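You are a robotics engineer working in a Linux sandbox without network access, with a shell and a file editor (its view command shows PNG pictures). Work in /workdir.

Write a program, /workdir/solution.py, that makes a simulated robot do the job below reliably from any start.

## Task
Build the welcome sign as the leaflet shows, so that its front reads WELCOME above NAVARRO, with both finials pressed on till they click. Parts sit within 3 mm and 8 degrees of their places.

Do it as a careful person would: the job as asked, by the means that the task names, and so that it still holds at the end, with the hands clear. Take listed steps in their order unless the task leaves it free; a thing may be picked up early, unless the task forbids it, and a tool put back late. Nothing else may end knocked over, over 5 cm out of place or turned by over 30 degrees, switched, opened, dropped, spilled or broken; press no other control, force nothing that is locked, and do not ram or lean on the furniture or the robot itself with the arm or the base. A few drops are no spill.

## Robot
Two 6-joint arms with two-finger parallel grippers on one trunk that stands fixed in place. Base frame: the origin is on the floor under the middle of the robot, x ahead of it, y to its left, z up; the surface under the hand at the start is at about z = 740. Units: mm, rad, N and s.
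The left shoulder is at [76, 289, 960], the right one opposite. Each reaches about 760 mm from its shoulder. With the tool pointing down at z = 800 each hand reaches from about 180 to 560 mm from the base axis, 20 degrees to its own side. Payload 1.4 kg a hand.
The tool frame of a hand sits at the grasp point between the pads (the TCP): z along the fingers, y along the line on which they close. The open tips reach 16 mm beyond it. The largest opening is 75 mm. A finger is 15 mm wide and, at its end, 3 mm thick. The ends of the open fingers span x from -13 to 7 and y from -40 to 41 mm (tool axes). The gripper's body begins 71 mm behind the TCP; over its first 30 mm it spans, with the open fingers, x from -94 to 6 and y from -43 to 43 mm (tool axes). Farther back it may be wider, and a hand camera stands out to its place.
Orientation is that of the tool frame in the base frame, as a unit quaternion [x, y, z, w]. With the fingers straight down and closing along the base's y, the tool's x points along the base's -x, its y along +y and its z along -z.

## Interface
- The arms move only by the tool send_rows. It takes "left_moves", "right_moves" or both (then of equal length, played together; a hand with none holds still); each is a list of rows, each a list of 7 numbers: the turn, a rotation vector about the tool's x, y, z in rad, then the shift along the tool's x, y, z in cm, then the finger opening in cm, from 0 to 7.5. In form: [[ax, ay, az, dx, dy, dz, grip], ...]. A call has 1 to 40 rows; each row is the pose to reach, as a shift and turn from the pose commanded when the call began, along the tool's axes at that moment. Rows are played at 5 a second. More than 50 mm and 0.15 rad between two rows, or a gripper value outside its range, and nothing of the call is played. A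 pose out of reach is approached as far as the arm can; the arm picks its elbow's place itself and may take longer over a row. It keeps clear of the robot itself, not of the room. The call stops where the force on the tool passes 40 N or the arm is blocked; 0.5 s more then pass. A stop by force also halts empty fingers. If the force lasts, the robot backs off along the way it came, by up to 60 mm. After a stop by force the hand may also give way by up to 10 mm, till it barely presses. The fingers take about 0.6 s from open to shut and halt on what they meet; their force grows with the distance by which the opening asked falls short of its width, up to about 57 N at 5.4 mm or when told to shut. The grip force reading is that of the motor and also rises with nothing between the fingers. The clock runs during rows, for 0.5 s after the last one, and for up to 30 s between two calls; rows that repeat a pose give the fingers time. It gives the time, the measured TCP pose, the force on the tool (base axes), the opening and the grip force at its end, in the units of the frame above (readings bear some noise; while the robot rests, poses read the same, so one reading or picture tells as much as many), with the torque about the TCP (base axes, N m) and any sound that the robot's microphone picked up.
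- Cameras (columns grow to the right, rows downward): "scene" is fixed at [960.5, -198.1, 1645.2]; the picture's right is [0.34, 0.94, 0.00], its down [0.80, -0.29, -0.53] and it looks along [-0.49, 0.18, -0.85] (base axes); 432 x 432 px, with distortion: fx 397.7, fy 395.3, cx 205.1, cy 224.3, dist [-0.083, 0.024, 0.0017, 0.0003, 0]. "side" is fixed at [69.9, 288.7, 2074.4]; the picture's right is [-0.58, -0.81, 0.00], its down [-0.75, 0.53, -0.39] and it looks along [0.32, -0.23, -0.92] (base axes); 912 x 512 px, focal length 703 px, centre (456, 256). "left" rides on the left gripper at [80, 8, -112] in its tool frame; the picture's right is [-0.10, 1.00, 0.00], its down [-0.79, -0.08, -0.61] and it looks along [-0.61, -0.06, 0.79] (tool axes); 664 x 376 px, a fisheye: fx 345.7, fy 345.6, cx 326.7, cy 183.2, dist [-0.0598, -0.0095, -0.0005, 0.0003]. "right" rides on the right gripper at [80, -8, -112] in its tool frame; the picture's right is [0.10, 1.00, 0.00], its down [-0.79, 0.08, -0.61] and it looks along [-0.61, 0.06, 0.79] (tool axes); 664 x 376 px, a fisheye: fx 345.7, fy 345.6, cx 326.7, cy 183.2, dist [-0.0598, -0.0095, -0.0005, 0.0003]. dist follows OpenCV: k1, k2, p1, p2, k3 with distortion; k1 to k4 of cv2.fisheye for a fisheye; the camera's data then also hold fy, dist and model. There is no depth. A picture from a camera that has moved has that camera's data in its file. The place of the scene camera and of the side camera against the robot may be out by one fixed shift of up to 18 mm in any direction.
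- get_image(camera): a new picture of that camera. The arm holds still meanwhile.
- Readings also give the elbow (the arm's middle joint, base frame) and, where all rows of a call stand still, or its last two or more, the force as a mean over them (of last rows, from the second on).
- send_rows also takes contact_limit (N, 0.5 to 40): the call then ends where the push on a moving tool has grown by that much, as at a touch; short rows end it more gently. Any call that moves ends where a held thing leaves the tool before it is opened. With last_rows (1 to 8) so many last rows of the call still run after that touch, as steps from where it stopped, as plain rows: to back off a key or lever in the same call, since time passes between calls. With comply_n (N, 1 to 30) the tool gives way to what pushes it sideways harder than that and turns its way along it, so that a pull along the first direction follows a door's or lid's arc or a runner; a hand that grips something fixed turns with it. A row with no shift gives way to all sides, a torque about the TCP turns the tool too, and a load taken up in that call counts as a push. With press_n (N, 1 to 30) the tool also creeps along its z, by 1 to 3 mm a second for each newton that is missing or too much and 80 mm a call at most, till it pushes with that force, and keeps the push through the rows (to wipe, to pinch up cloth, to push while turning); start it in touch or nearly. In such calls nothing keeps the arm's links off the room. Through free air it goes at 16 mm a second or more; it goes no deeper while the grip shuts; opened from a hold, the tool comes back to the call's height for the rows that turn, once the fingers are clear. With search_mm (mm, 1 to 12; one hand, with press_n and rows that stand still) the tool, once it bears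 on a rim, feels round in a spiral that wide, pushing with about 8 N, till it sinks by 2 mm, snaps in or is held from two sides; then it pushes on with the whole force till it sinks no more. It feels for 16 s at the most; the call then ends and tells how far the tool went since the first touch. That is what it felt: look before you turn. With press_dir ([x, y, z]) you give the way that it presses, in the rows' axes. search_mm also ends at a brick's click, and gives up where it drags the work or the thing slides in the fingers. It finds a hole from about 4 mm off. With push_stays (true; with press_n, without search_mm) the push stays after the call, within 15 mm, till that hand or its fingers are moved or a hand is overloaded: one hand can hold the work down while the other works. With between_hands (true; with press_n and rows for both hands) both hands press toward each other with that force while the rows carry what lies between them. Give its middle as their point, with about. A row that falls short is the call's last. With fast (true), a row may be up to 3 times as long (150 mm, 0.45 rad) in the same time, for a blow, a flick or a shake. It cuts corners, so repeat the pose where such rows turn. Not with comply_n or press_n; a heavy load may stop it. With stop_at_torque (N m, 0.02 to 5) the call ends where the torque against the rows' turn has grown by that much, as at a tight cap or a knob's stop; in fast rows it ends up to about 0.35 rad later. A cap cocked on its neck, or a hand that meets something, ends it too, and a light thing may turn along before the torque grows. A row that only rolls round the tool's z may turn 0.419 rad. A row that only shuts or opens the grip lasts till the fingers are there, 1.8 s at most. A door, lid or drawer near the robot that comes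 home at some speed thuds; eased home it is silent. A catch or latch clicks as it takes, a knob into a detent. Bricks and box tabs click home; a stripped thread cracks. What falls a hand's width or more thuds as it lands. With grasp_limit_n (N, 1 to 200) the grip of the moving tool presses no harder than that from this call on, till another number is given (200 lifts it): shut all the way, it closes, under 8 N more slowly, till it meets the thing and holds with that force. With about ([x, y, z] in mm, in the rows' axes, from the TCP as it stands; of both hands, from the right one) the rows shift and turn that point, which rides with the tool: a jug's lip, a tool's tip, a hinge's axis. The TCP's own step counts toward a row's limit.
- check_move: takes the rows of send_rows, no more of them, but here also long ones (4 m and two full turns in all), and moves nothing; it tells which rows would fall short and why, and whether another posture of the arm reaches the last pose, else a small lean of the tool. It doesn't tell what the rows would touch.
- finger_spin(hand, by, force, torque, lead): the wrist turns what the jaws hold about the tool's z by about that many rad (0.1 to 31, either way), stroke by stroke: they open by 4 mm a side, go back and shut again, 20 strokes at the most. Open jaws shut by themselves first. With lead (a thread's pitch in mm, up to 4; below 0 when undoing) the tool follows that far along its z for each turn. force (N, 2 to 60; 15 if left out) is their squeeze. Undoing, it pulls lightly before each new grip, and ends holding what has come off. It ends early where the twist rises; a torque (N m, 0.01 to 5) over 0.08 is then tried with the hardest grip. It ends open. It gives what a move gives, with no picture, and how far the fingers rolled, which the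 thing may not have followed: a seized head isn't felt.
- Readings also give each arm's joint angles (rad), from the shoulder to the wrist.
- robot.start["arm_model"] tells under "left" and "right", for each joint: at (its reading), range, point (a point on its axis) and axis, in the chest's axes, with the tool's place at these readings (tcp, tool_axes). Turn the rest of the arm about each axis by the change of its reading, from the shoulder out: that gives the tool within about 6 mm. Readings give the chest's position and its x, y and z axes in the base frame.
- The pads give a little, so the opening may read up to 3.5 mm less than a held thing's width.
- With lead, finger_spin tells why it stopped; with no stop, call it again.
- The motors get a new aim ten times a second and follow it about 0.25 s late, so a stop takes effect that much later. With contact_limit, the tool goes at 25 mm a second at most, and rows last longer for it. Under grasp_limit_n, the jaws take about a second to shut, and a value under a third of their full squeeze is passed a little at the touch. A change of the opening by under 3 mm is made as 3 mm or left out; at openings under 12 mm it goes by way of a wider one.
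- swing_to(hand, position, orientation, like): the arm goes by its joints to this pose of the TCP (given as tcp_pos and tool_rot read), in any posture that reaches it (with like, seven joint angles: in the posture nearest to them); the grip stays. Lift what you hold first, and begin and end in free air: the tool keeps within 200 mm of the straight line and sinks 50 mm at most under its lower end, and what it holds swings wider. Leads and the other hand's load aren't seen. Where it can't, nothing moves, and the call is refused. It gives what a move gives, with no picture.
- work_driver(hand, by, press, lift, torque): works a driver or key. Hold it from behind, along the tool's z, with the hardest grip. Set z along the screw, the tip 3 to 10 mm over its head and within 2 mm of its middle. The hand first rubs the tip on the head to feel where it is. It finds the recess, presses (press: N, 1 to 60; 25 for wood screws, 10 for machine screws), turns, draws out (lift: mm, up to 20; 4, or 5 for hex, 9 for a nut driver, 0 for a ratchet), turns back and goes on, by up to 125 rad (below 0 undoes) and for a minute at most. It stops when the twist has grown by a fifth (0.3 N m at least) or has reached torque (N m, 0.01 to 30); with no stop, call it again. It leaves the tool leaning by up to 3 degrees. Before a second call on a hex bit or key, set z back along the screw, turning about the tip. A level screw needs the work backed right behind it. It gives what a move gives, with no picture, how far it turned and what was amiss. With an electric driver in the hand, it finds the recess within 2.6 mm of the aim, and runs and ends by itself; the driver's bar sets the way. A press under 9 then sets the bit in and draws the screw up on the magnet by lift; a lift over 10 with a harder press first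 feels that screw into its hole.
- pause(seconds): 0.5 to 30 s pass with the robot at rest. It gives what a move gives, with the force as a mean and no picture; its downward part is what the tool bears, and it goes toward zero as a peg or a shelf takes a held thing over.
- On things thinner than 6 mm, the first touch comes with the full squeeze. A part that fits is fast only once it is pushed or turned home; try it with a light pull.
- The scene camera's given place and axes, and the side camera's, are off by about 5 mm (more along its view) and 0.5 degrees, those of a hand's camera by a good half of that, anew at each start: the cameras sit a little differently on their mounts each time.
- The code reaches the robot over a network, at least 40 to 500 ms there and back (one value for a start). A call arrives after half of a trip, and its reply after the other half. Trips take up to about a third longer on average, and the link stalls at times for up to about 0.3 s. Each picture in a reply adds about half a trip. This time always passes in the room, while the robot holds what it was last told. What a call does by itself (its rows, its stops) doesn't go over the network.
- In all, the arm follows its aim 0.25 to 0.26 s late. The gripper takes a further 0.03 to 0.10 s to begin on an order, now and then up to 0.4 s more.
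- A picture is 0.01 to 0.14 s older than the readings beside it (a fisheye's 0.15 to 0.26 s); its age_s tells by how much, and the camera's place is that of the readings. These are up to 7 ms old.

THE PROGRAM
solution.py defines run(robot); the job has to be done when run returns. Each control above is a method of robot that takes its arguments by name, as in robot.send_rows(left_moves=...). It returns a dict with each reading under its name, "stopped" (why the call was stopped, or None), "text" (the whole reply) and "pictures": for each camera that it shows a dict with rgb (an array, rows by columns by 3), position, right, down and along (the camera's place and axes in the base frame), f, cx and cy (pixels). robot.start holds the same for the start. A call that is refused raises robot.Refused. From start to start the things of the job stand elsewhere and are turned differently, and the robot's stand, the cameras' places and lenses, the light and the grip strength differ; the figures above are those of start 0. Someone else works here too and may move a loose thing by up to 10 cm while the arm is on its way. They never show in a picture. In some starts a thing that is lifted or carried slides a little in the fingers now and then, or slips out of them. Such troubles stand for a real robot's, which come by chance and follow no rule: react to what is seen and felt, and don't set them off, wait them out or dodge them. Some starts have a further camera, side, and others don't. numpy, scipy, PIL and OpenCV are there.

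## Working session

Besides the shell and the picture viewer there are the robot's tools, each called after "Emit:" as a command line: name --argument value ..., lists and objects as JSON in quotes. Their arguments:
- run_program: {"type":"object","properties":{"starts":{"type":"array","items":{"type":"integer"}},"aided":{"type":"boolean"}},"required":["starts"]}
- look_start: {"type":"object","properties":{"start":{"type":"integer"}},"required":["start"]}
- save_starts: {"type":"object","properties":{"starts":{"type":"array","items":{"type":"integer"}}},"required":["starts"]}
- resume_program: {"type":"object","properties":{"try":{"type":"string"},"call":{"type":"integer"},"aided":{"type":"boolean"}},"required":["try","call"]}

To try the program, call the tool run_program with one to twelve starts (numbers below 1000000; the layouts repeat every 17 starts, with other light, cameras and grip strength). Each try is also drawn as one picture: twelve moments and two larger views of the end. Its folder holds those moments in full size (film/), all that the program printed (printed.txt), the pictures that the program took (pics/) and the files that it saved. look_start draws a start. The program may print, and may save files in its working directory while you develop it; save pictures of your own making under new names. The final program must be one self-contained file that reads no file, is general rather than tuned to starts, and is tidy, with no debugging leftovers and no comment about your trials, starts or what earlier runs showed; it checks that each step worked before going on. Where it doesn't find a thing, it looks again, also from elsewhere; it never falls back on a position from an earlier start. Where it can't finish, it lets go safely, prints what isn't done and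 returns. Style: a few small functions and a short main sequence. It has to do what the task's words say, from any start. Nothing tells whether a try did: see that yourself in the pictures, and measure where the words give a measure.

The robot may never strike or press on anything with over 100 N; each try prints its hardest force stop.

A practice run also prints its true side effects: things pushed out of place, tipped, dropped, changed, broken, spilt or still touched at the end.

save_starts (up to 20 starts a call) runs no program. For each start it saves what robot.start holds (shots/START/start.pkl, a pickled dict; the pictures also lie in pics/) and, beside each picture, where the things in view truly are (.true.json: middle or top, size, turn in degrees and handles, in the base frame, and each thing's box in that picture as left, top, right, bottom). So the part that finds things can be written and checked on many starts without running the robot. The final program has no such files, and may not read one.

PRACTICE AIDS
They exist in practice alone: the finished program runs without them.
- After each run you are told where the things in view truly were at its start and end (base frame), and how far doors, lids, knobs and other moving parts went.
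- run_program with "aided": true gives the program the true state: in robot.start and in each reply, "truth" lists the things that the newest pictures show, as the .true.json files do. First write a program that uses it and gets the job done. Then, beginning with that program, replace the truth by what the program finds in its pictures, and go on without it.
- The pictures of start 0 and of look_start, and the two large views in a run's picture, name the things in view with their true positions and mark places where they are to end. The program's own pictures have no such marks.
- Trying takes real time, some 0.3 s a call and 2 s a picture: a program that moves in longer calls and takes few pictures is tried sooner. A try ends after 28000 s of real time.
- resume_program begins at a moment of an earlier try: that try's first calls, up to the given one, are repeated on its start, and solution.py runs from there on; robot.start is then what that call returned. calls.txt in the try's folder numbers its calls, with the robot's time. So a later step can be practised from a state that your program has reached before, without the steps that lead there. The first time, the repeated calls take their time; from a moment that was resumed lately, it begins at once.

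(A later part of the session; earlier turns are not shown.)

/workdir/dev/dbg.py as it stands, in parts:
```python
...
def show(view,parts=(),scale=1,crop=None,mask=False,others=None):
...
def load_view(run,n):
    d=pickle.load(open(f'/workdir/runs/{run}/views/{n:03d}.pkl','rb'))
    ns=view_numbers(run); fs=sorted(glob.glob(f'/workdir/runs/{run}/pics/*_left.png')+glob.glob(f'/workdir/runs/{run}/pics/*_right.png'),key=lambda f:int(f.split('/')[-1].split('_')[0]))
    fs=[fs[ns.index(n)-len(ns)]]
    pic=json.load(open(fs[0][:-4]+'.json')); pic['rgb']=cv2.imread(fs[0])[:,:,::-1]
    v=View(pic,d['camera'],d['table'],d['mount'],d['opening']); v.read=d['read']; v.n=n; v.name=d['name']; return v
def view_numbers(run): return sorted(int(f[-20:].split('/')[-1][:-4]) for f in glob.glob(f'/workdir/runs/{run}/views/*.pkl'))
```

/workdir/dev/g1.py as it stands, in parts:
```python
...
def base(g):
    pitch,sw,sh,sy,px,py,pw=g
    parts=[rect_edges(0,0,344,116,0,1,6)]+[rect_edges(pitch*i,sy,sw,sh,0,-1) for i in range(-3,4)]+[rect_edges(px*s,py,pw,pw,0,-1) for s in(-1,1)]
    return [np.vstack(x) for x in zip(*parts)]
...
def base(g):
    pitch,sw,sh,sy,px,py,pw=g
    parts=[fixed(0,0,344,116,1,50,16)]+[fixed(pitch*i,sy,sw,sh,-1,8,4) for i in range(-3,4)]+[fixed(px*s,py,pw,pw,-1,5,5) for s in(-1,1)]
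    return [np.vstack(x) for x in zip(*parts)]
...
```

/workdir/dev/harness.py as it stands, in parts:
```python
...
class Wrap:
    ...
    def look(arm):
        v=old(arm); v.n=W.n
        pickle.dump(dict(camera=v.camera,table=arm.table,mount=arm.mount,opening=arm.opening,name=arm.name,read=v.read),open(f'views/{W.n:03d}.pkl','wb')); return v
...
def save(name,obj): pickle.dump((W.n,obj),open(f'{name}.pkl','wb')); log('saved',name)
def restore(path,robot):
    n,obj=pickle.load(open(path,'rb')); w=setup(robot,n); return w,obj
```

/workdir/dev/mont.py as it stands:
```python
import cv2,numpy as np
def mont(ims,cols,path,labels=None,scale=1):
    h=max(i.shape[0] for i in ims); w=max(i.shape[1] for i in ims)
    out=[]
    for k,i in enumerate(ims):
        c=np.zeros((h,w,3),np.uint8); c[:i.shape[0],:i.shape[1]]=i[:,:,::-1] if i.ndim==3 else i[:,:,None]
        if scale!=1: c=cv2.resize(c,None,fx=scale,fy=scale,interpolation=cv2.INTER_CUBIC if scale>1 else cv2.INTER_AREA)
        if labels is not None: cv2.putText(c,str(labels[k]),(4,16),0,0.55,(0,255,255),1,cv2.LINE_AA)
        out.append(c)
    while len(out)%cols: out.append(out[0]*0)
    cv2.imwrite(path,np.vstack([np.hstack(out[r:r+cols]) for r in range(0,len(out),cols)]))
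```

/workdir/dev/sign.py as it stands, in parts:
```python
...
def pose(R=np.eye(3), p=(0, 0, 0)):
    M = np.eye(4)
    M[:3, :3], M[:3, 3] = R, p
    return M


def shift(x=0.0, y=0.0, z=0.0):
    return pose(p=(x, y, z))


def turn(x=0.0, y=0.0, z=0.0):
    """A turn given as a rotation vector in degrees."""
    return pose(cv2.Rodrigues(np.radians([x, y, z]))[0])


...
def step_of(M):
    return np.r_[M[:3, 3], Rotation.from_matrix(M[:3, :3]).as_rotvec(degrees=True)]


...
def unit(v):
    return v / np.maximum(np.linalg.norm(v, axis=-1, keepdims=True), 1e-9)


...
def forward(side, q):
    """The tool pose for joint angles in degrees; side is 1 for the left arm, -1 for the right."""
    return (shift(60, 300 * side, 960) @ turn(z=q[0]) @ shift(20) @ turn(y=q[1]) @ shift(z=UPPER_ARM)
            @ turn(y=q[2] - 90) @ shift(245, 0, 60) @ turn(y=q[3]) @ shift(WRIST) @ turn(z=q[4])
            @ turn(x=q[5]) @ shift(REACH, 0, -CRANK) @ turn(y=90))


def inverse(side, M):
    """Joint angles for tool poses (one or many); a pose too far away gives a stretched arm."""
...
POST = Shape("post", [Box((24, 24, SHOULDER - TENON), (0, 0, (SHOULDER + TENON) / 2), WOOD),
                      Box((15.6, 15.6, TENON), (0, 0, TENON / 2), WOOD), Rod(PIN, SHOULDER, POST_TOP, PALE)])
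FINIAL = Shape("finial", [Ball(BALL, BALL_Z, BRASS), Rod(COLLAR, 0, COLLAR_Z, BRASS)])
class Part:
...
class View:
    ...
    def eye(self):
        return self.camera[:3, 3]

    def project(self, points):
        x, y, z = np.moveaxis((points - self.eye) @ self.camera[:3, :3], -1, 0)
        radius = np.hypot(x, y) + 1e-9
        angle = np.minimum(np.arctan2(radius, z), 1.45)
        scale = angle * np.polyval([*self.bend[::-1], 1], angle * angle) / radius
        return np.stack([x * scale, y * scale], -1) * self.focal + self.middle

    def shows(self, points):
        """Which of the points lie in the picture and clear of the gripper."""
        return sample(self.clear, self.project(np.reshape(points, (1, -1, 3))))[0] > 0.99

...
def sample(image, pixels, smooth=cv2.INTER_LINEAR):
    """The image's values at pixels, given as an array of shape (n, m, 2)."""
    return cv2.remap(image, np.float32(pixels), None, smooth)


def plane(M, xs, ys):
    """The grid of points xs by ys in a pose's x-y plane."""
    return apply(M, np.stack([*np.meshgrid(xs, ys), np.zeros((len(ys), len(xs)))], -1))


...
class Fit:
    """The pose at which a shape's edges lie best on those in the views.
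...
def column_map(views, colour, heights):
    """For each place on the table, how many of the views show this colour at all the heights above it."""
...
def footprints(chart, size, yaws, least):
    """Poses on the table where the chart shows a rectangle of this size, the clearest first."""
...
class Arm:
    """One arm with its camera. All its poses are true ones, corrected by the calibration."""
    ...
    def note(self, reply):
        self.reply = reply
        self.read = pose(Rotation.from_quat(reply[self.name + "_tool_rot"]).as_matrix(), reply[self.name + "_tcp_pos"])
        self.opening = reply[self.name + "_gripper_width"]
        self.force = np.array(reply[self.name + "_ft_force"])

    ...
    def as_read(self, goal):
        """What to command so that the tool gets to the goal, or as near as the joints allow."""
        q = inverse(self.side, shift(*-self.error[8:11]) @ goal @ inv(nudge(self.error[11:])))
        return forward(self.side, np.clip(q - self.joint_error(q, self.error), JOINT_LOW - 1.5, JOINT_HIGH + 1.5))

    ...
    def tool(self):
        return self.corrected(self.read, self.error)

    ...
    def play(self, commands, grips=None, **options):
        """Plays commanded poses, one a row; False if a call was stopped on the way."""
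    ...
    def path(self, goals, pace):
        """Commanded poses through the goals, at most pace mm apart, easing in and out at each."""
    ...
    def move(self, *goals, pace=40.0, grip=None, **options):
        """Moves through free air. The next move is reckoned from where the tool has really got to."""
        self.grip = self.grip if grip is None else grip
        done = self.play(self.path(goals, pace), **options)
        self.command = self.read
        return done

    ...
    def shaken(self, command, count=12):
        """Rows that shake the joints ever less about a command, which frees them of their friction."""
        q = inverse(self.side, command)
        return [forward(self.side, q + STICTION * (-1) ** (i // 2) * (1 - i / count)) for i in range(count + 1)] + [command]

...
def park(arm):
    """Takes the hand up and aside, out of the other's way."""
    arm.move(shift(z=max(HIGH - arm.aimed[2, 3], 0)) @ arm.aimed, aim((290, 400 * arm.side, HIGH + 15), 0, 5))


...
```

Emit:
resume_program --try "009_start11" --call 175

```text
start 11: the program ran to its end; ended at 497 s after 93 calls; force stops 0; side effects: sign tile8 is still touched; picture: runs/011_start11/film.png
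truly, at the start (base frame, mm): sign base middle [474.0, -74.0, 753.0], turned -89.0 degrees; sign post middle [690.0, 257.0, 808.0], turned -101.0 degrees; sign post middle [676.0, 188.0, 808.0], turned -101.0 degrees; letter rail middle [331.0, -89.0, 751.0], turned -100.0 degrees; letter block middle [527.0, -355.0, 763.0], turned -67.0 degrees; letter block middle [347.0, 294.0, 763.0], turned -63.0 degrees; letter block middle [389.0, -457.0, 763.0], turned -109.0 degrees; letter block middle [396.0, 262.0, 763.0], turned -113.0 degrees; letter block middle [581.0, -193.0, 763.0], turned -110.0 degrees; letter block middle [571.0, 160.0, 763.0], turned -93.0 degrees; letter block middle [294.0, -297.0, 763.0], turned -68.0 degrees; letter block middle [475.0, 355.0, 763.0], turned -79.0 degrees; letter block middle [416.0, -403.0, 763.0], turned -119.0 degrees; letter block middle [353.0, 235.0, 763.0], turned -98.0 degrees; letter block middle [396.0, 133.0, 763.0], turned -117.0 degrees; letter block middle [430.0, -337.0, 763.0], turned -56.0 degrees
truly, at the end (base frame, mm): sign base middle [461.0, -78.0, 753.0], turned -85.0 degrees; sign post middle [690.0, 257.0, 808.0], turned -101.0 degrees; sign post middle [676.0, 188.0, 808.0], turned -101.0 degrees; letter rail middle [331.0, -89.0, 751.0], turned -100.0 degrees; letter block middle [527.0, -355.0, 763.0], turned -67.0 degrees; letter block middle [347.0, 294.0, 763.0], turned -63.0 degrees; letter block middle [389.0, -457.0, 763.0], turned -109.0 degrees; letter block middle [396.0, 262.0, 763.0], turned -113.0 degrees; letter block middle [581.0, -193.0, 763.0], turned -110.0 degrees; letter block middle [571.0, 160.0, 763.0], turned -93.0 degrees; letter block middle [294.0, -297.0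, 763.0], turned -68.0 degrees; letter block middle [404.0, 19.0, 807.0], turned -85.0 degrees; letter block middle [416.0, -403.0, 763.0], turned -119.0 degrees; letter block middle [353.0, 235.0, 763.0], turned -98.0 degrees; letter block middle [396.0, 133.0, 763.0], turned -117.0 degrees; letter block middle [430.0, -337.0, 763.0], turned -56.0 degrees
'the left tool went since the first touch': [-0.3, -0.6, -0.5]}
[202 370s] SEARCH [ 3.1   6.04 -0.16  4.08 -1.51 -0.48] [468.91 -71.35] 0.51 [-0.8  0.6  9.6]
[207 376s] pre [-1.76 -3.84 -0.62 -1.24  0.09 -0.78] [470.18 -71.1 ] 0.85 [ 1.9 -0.8  1.4]
[208] send_rows stopped=None {'the left tool went since the first touch': [-0.3, -0.6, 0.3]}
[209 394s] SEARCH [-0.34 -1.63 -0.04  2.04 -0.73 -1.79] [469.15 -71.4 ] 0.62 [-1.2 -0.8  9.7]
[214 399s] pre [ 0.35 -1.8  -0.44 -0.71 -0.66  0.06] [469.2  -72.17] 0.81 [ 0.9  0.5 -0.3]
[215] send_rows stopped=stopped in row 2 (left hand): it sank and bears again, or is held from two sides; the commanded pose is now the measured one {'the left tool went since the first touch': [3.1, 1.0, -11.7], 'stopped in row 2 (left hand)': 'it sank and bears again, or is held from two sides; the commanded pose is now the measured one'}
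[216 409s] SEARCH [ -0.26   1.04 -12.02  -1.21  -0.76  -0.86] [469.9 -71.4] 0.76 [ 1.5 -0.4 -0.9]
[220 414s] pre [-4.92  2.61  4.74  8.55  4.51  0.75] [468.81 -72.55] 0.74 [ 1.7 -0.7 -0.6]
[222 419s] SLIDE [ 13.18 -12.16  -0.1   -2.3   -1.68  -1.12] [470.23 -69.8 ] 0.78 [ 0.2 -1.  10.7]
[227 425s] pre [-4.46  3.99  4.64  8.77  4.38  1.04] [468.78 -72.29] 0.59 [ 0.1 -0.1  1.5]
[229 431s] SLIDE [ 8.87 -7.87 -0.17 -1.39 -1.24 -0.32] [470.18 -69.77] 0.80 [ 0.7 -3.1 11.4]
[234 436s] pre [-3.79  4.79  3.99  8.7   4.51  0.29] [468.62 -72.51] 0.67 [ 1.  -1.1  0.2]
[236 442s] SLIDE [  0.2    1.08 -12.57  -1.48   0.39  -1.  ] [465.64 -72.31] 0.76 [ 1.2 -0.5  6.8]
[240 447s] pre [-4.84  1.74  3.74  8.55  4.63  1.18] [465.37 -73.62] 0.72 [ 0.9 -0.6 -1. ]
[242 452s] SLIDE [ 13.48 -12.65  -0.1   -1.92  -2.24  -0.3 ] [466.87 -70.61] 0.83 [-0.4 -2.2  9.3]
[247 458s] pre [-6.16  0.76  2.59  8.52  4.55  0.53] [465.7  -72.74] 0.70 [-1.2  1.8  0.3]
[249 464s] SLIDE [  0.1    1.14 -12.48  -1.39   0.18  -1.5 ] [462.14 -72.21] 0.79 [-4.9  3.2  5.9]
[254 470s] pre [-2.74  3.29  6.07  8.51  4.06  0.84] [461.94 -73.89] 0.74 [-0.7  0.4  0.8]
[256 475s] SLIDE [  0.06   0.97 -12.47  -1.5    0.14  -0.31] [459.4  -73.72] 0.71 [-1.8 -0.5  6.1]
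[259 479s] pre [-6.25  4.33  4.47  8.4   4.14 -0.08] [458.54 -75.53] 0.82 [ 2.1 -1.  -0.7]
[261 484s] SLIDE [ -0.54   1.1  -12.51  -1.13   0.06  -0.91] [456.37 -74.91] 0.76 [-0.5  0.1  3.8]
[265 489s] pre [-6.26  2.88  3.24  8.61  4.22  0.75] [455.53 -76.77] 0.67 [ 0.7 -1.2 -0.6]
[267 495s] SLIDE [ 14.07 -13.45   0.15  -2.81  -2.74  -0.65] [457.19 -73.7 ] 0.78 [-1.8 -1.7  9.4]
[268 497s] 285.72
```

```bash
cd /workdir; head -14 runs/011_start11/printed.txt | cut -c1-230
```

```text
[179 294s] pre [ 0.18  1.21  1.86  0.05  0.17 -0.9 ] [469.46 -71.88] 0.77 [-0.1  0.9 -1.5]
[180] send_rows stopped=None {'the left tool went since the first touch': [0.5, -0.5, -0.2]}
[181 313s] SEARCH [ 2.72  5.45 -0.2   3.44 -1.26 -1.57] [468.71 -72.15] 0.51 [-0.7  1.5  9.4]
[186 318s] pre [ 1.55 -4.61 -0.34 -0.64 -0.24 -0.16] [470.18 -71.68] 0.75 [0.4 0.2 0.5]
[187] send_rows stopped=None {'the left tool went since the first touch': [-0.2, -0.6, 0.4]}
[188 336s] SEARCH [ 3.22 -1.63 -0.04  3.62 -1.43 -1.37] [469.31 -71.46] 0.46 [-3.5  3.2  8.7]
[193 341s] pre [-0.54 -0.89 -0.44 -0.31  0.09  0.18] [469.17 -72.14] 0.77 [ 1.9 -1.   2. ]
[194] send_rows stopped=stopped in row 2 (left hand): it sank and bears again, or is held from two sides; the commanded pose is now the measured one {'the left tool went since the first touch': [1.3, 0.5, -11.4], 'stopped in row 2
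[195 347s] SEARCH [ -0.52   0.76 -11.93   0.01  -0.37   0.04] [469.46 -71.96] 0.83 [ 0.7 -0.8  0.5]
[200 352s] pre [ 0.67  1.32  6.03 -0.39 -0.68  0.05] [469.77 -71.7 ] 0.71 [-2.3  0.4 -0.4]
[201] send_rows stopped=None {'the left tool went since the first touch': [-0.3, -0.6, -0.5]}
[202 370s] SEARCH [ 3.1   6.04 -0.16  4.08 -1.51 -0.48] [468.91 -71.35] 0.51 [-0.8  0.6  9.6]
[207 376s] pre [-1.76 -3.84 -0.62 -1.24  0.09 -0.78] [470.18 -71.1 ] 0.85 [ 1.9 -0.8  1.4]
[208] send_rows stopped=None {'the left tool went since the first touch': [-0.3, -0.6, 0.3]}
```

```bash
cd /workdir
cat > solution.py <<'E'
import sys; sys.path.insert(0,'/workdir/dev')
from harness import *
def sync(a,g):
    c=a.as_read(g); a.note(a.robot.swing_to(hand=a.name,position=c[:3,3].tolist(),orientation=Rotation.from_matrix(c[:3,:3]).as_quat().tolist())); a.command=c
def run(robot):
    w,(arms,base)=restore('/workdir/runs/007_start8/surv.pkl',robot)
    for a in arms: a.robot=w; a.command=a.read
    rng=np.random.default_rng(1); D=[]
    for a in arms:
        g0=aim((480,60*a.side,850),0,25); a.move(shift(z=60)@g0); sync(a,g0)
        for i in range(26):
            g=shift(*rng.normal(size=3)*5)@g0@turn(*rng.normal(size=3)*1.5); q0=inverse(a.side,a.read); c0=inverse(a.side,a.command)
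            rows=a.path([g],8); c=rows[-1]; q=inverse(a.side,c); mode=0 if i<14 else 1+i%2
            if mode==1: rows=rows[:-1]+[forward(a.side,q+STICTION*2*(-1)**k*(1-k/12)) for k in range(13)]
            if mode==2: rows=rows[:-1]+a.shaken(c)
            a.play(rows); v=a.look() if mode or i>7 else None
            f=v and Fit([v],BASE,base,(3,3,3,.5,.5,1))
            D.append(dict(side=a.side,mode=mode,q0=q0,c0=c0,c=q,q=inverse(a.side,a.read),qr=np.degrees(a.reply[a.name+'_joint angles'])[[0,1,3,4,5,6]],err=step_of(inv(g)@a.tool),errw=a.tool[:3,3]-g[:3,3],true=f and (base@inv(f.pose)@v.tool)[:3,3]-g[:3,3]))
        a.move(shift(z=60)@g0); park(a)
    save('fric',D)
E
```

```text
(no output)
```

Emit:
resume_program --try "007_start8" --call 84

```text
start 8: the program ran to its end; ended at 304 s after 96 calls; force stops 0; side effects: none; picture: runs/012_start8/film.png
truly, at the start (base frame, mm): sign base middle [602.0, 49.0, 753.0], turned -80.0 degrees; sign post middle [642.0, 396.0, 808.0], turned -94.0 degrees; sign post middle [638.0, 326.0, 808.0], turned -94.0 degrees; letter rail middle [446.0, 10.0, 751.0], turned -100.0 degrees; letter block middle [571.0, -325.0, 763.0], turned -126.0 degrees; letter block middle [548.0, 403.0, 763.0], turned -79.0 degrees; letter block middle [406.0, -228.0, 763.0], turned -62.0 degrees; letter block middle [489.0, 360.0, 763.0], turned -107.0 degrees; letter block middle [553.0, -198.0, 763.0], turned -122.0 degrees; letter block middle [532.0, 266.0, 763.0], turned -79.0 degrees; letter block middle [485.0, -226.0, 763.0], turned -126.0 degrees; letter block middle [438.0, 464.0, 763.0], turned -59.0 degrees; letter block middle [476.0, -301.0, 763.0], turned -78.0 degrees; letter block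 middle [434.0, 331.0, 763.0], turned -64.0 degrees; letter block middle [552.0, 342.0, 763.0], turned -92.0 degrees; letter block middle [615.0, -184.0, 763.0], turned -80.0 degrees
truly, at the end (base frame, mm): sign base middle [602.0, 49.0, 753.0], turned -80.0 degrees; sign post middle [642.0, 396.0, 808.0], turned -94.0 degrees; sign post middle [638.0, 326.0, 808.0], turned -94.0 degrees; letter rail middle [446.0, 10.0, 751.0], turned -100.0 degrees; letter block middle [571.0, -325.0, 763.0], turned -126.0 degrees; letter block middle [548.0, 403.0, 763.0], turned -79.0 degrees; letter block middle [406.0, -228.0, 763.0], turned -62.0 degrees; letter block middle [489.0, 360.0, 763.0], turned -107.0 degrees; letter block middle [553.0, -198.0, 763.0], turned -122.0 degrees; letter block middle [532.0, 266.0, 763.0], turned -79.0 degrees; letter block middle [485.0, -226.0, 763.0], turned -126.0 degrees; letter block middle [438.0, 464.0, 763.0], turned -59.0 degrees; letter block middle [476.0, -301.0, 763.0], turned -78.0 degrees; letter block middle [434.0, 331.0, 763.0], turned -64.0 degrees; letter block middle [552.0, 342.0, 763.0], turned -92.0 degrees; letter block middle [615.0, -184.0, 763.0], turned -80.0 degrees
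[180 304s] saved fric
```

```bash
cd /workdir/dev; cat > t8.py <<'E'
from dbg import *
n,D=pickle.load(open(glob.glob('../runs/012_start8/fric.pkl')[0],'rb'))
for side in (1,-1):
    for mode in (0,1,2):
        S=[d for d in D if d['side']==side and d['mode']==mode]
        e=np.array([d['c']-d['q'] for d in S]); w=np.array([d['errw'] for d in S]); t=np.array([d['true'] for d in S if d['true'] is not None])
        print(side,mode,'joint mean',e.mean(0),'sd',e.std(0),'tcp',w.mean(0),w.std(0),'true sd',t.std(0))
    S=[d for d in D if d['side']==side and d['mode']==0]
    for j in range(6):
        dq=np.array([d['q'][j]-d['q0'][j] for d in S]); e=np.array([d['c'][j]-d['q'][j] for d in S]); o=np.argsort(dq)
        print('  j',j+1,' '.join(f'{dq[i]:.1f}:{e[i]:.2f}' for i in o))
E
python3 t8.py
```

```text
1 0 joint mean [-0.02 -0.04 -0.05  0.    0.04 -0.04] sd [0.13 0.35 0.24 0.2  0.24 0.2 ] tcp [-0.23  0.26 -0.58] [0.7  1.12 2.35] true sd [0.69 2.06 2.25]
1 1 joint mean [-0.04 -0.   -0.1   0.08  0.12 -0.05] sd [0.08 0.13 0.21 0.22 0.1  0.2 ] tcp [-0.2   0.14 -0.49] [0.86 0.77 0.84] true sd [0.9  0.77 0.81]
1 2 joint mean [ 0.03  0.05 -0.17  0.12 -0.1   0.02] sd [0.03 0.04 0.12 0.1  0.12 0.09] tcp [-0.27  0.22 -0.35] [0.43 0.23 0.56] true sd [0.54 0.49 0.6 ]
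  j 1 -2.2:-0.16 -1.6:-0.29 -1.1:-0.08 -0.9:-0.15 -0.4:-0.04 -0.2:-0.00 -0.1:-0.13 0.0:-0.01 0.1:-0.05 0.2:0.01 0.6:0.16 1.0:0.13 1.1:0.16 2.9:0.13
  j 2 -3.4:-0.25 -2.8:-0.18 -1.7:-0.79 -1.3:-0.45 -0.6:-0.55 -0.4:-0.19 0.0:0.13 0.2:0.28 0.6:0.26 0.8:0.39 0.9:0.22 1.4:0.28 1.7:0.10 2.2:0.16
  j 3 -4.6:0.06 -4.5:0.14 -3.0:-0.36 -2.5:-0.22 -2.2:-0.05 -0.5:-0.44 -0.4:0.12 0.6:-0.28 1.0:-0.03 1.9:0.41 3.6:-0.00 4.4:0.32 4.6:-0.03 5.5:-0.28
  j 4 -4.1:-0.20 -3.5:-0.42 -3.1:-0.10 -2.8:0.07 -2.7:-0.02 -1.3:0.02 -0.5:0.33 -0.5:0.05 -0.2:-0.26 1.4:0.17 2.5:0.11 2.8:0.00 3.6:0.32 4.9:-0.05
  j 5 -4.0:-0.17 -2.6:-0.38 -1.0:-0.03 -0.9:-0.12 -0.4:-0.09 0.1:-0.06 0.2:0.12 0.2:-0.01 0.3:-0.01 0.6:0.46 0.9:0.09 1.1:0.56 2.3:-0.01 4.5:0.23
  j 6 -3.4:-0.42 -2.4:-0.10 -1.5:0.10 -1.0:-0.38 -0.4:-0.14 -0.1:-0.21 -0.1:-0.03 0.1:0.18 0.5:-0.15 0.6:-0.01 0.6:0.17 0.7:0.03 1.1:0.17 3.7:0.28
-1 0 joint mean [ 0.05 -0.05  0.02 -0.1  -0.09  0.  ] sd [0.13 0.37 0.34 0.3  0.24 0.17] tcp [-0.24 -0.38 -0.44] [0.81 0.58 2.31] true sd [1.   1.35 2.31]
-1 1 joint mean [ 0.02 -0.1   0.01 -0.06 -0.07  0.  ] sd [0.11 0.22 0.27 0.18 0.15 0.07] tcp [-0.36 -0.22 -0.85] [0.38 0.71 1.37] true sd [0.5  0.33 1.5 ]
-1 2 joint mean [ 0.   -0.1   0.03  0.01  0.01 -0.  ] sd [0.05 0.09 0.26 0.28 0.08 0.12] tcp [ 0.03 -0.07 -0.67] [0.26 0.34 0.65] true sd [0.26 0.51 0.76]
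  j 1 -3.0:-0.14 -1.6:-0.22 -0.7:0.03 -0.1:0.10 -0.1:-0.04 -0.0:0.08 0.1:0.02 0.2:0.19 0.3:0.21 0.4:0.04 0.4:0.02 1.0:0.10 1.1:0.12 2.8:0.26
  j 2 -4.1:-0.64 -1.7:-0.59 -1.2:-0.30 -0.9:-0.28 -0.4:-0.35 -0.3:-0.09 0.1:-0.13 0.1:-0.17 0.2:0.31 0.2:-0.12 0.5:0.18 1.1:0.47 1.9:0.58 5.0:0.39
  j 3 -9.4:-0.41 -5.7:-0.25 -2.6:0.30 -2.4:0.22 -1.5:-0.42 -1.3:-0.64 -0.7:0.22 1.2:0.19 1.6:-0.13 2.0:0.01 2.6:0.20 2.7:0.00 5.7:0.42 9.3:0.58
  j 4 -8.4:-0.45 -5.8:-0.74 -3.3:0.03 -2.9:-0.21 -1.8:-0.07 -0.9:0.21 -0.7:0.11 -0.6:-0.15 0.1:-0.37 1.8:0.37 2.6:-0.18 4.2:-0.33 6.3:0.14 7.4:0.28
  j 5 -6.8:-0.52 -5.4:-0.20 -1.0:-0.25 -0.9:-0.04 -0.5:-0.23 -0.4:-0.23 -0.4:-0.46 0.1:-0.05 0.1:0.20 0.1:0.10 2.1:-0.15 2.5:0.11 4.0:0.24 4.5:0.22
  j 6 -4.1:-0.21 -3.2:-0.08 -2.9:-0.24 -1.5:-0.20 -0.5:-0.05 -0.3:-0.27 -0.1:0.17 0.3:-0.02 0.8:0.10 1.1:0.25 1.4:0.15 1.5:0.14 3.0:0.19 3.2:0.10
```

```bash
cd /workdir
stat -c '%n %w %y' runs/007_start8 runs/007_start11 runs/007_start8/printed.txt runs/007_start11/printed.txt; cd dev; cat > t7.py <<'E'
from dbg import *
run='009_start11'
ns=view_numbers(run)
vs=[load_view(run,n) for n in ns[:6]]
ims=[]
for v in vs[:3]:
    ps=[Part(POST,Fit([v],POST,shift(x,y,749)@turn(z=-101),(5,5,2,.5,.5,3)).pose) for x,y in ((687,260),(673,191))]
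    print([p.pose[:3,3] for p in ps])
    ims.append(show(v,ps,scale=2,crop=([680,225,805],500,420)))
c=column_map(vs[3:],BRASS,[8,29]); S=footprints(c,(22,22),[0],.25)[:2]; print([s[:3,3] for s in S])
for v in vs[3:]:
    ps=[Part(FINIAL,Fit([v],FINIAL,s,(5,5,1,.1,.1,0)).pose) for s in S]; print([p.pose[:3,3] for p in ps])
    p=min(ps,key=lambda p:np.linalg.norm(p.pose[:3,3]-v.eye))
    ims.append(show(v,ps,scale=5,crop=(p.pose[:3,3]+[0,0,20],500,420)))
mont(ims,3,'/workdir/tmp/a.png')
E
python3 t7.py
```

```text
runs/007_start8 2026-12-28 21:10:57.268435748 +0000 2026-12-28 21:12:59.340440897 +0000
runs/007_start11 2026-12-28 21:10:55.660435681 +0000 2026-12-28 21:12:58.416440858 +0000
runs/007_start8/printed.txt 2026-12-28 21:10:57.588592397 +0000 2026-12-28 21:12:53.180440637 +0000
runs/007_start11/printed.txt 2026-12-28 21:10:55.992435695 +0000 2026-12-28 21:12:52.156440594 +0000
[array([692.19, 258.3 , 747.12]), array([676.04, 188.26, 748.22])]
[array([694.17, 254.96, 751.26]), array([673.2 , 188.7 , 749.67])]
[array([692.19, 261.98, 747.61]), array([677.8 , 191.47, 747.36])]
[array([ 574., -326.,  740.]), array([ 602., -254.,  740.])]
[array([ 583.18, -326.7 ,  740.28]), array([ 608.84, -251.28,  740.22])]
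[array([ 564.01, -324.16,  739.64]), array([ 612.41, -251.33,  740.46])]
[array([ 577.59, -330.97,  740.17]), array([ 613.13, -250.06,  740.38])]
```

View /workdir/tmp/a.png

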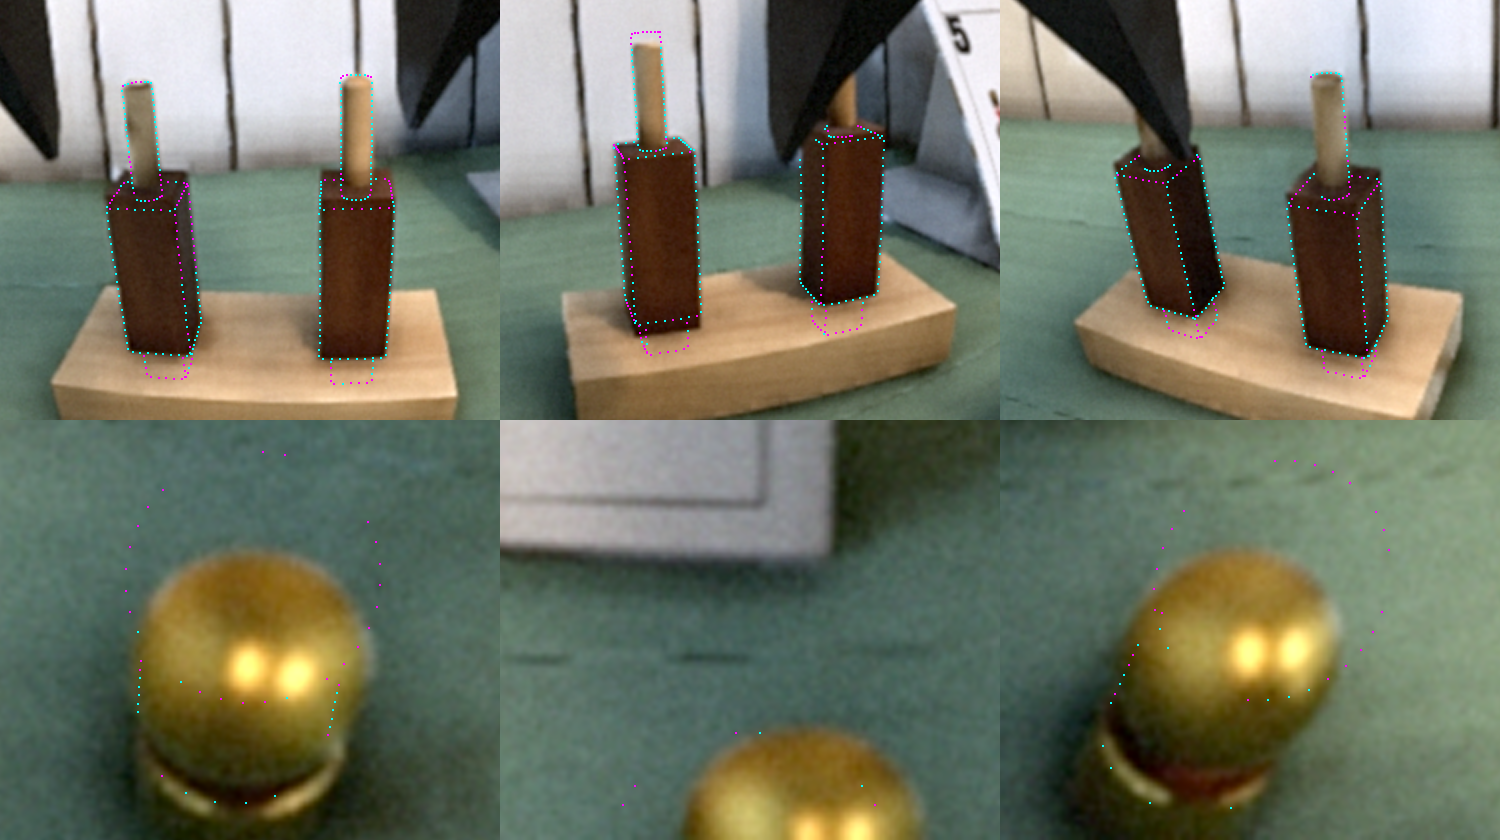

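```bash
cd /workdir/dev; cat > t7.py <<'E'
from dbg import *
vs=[load_view('009_start11',n) for n in (93,95,97)]+[load_view('008_start11',n) for n in (119,131)]
vs+=[load_view('007_start11',n) for n in view_numbers('007_start11') if 70<n<78]
ims=[]
for v in vs:
    # upright rectified side view on a vertical plane through each finial
    for p in ((572,-326),(603,-253)):
        d=np.array(p)-v.eye[:2]; az=np.degrees(np.arctan2(d[1],d[0]))
        c=np.r_[p,760]; w=unit(c-v.eye); el=np.degrees(np.arcsin(-w[2]))
        M=shift(*c)@turn(z=az-90)@turn(x=90-el)
        if not v.shows(c).all(): continue
        im=sample(v.image,v.project(plane(M,np.arange(-24,24,.2),np.arange(30,-30,-.2))),cv2.INTER_CUBIC)
        im=np.uint8(np.clip(im*.5,0,1)**.7*255); im[::50,:6]=255; im[:6,::50]=255
        cv2.putText(im,f'{v.n} el{el:.0f} d{np.linalg.norm(c-v.eye):.0f}',(2,290),0,.5,(255,255,255)); ims.append(im)
mont(ims[:12],6,'/workdir/tmp/a.png')
E
python3 t7.py
```

```text
(no output)
```

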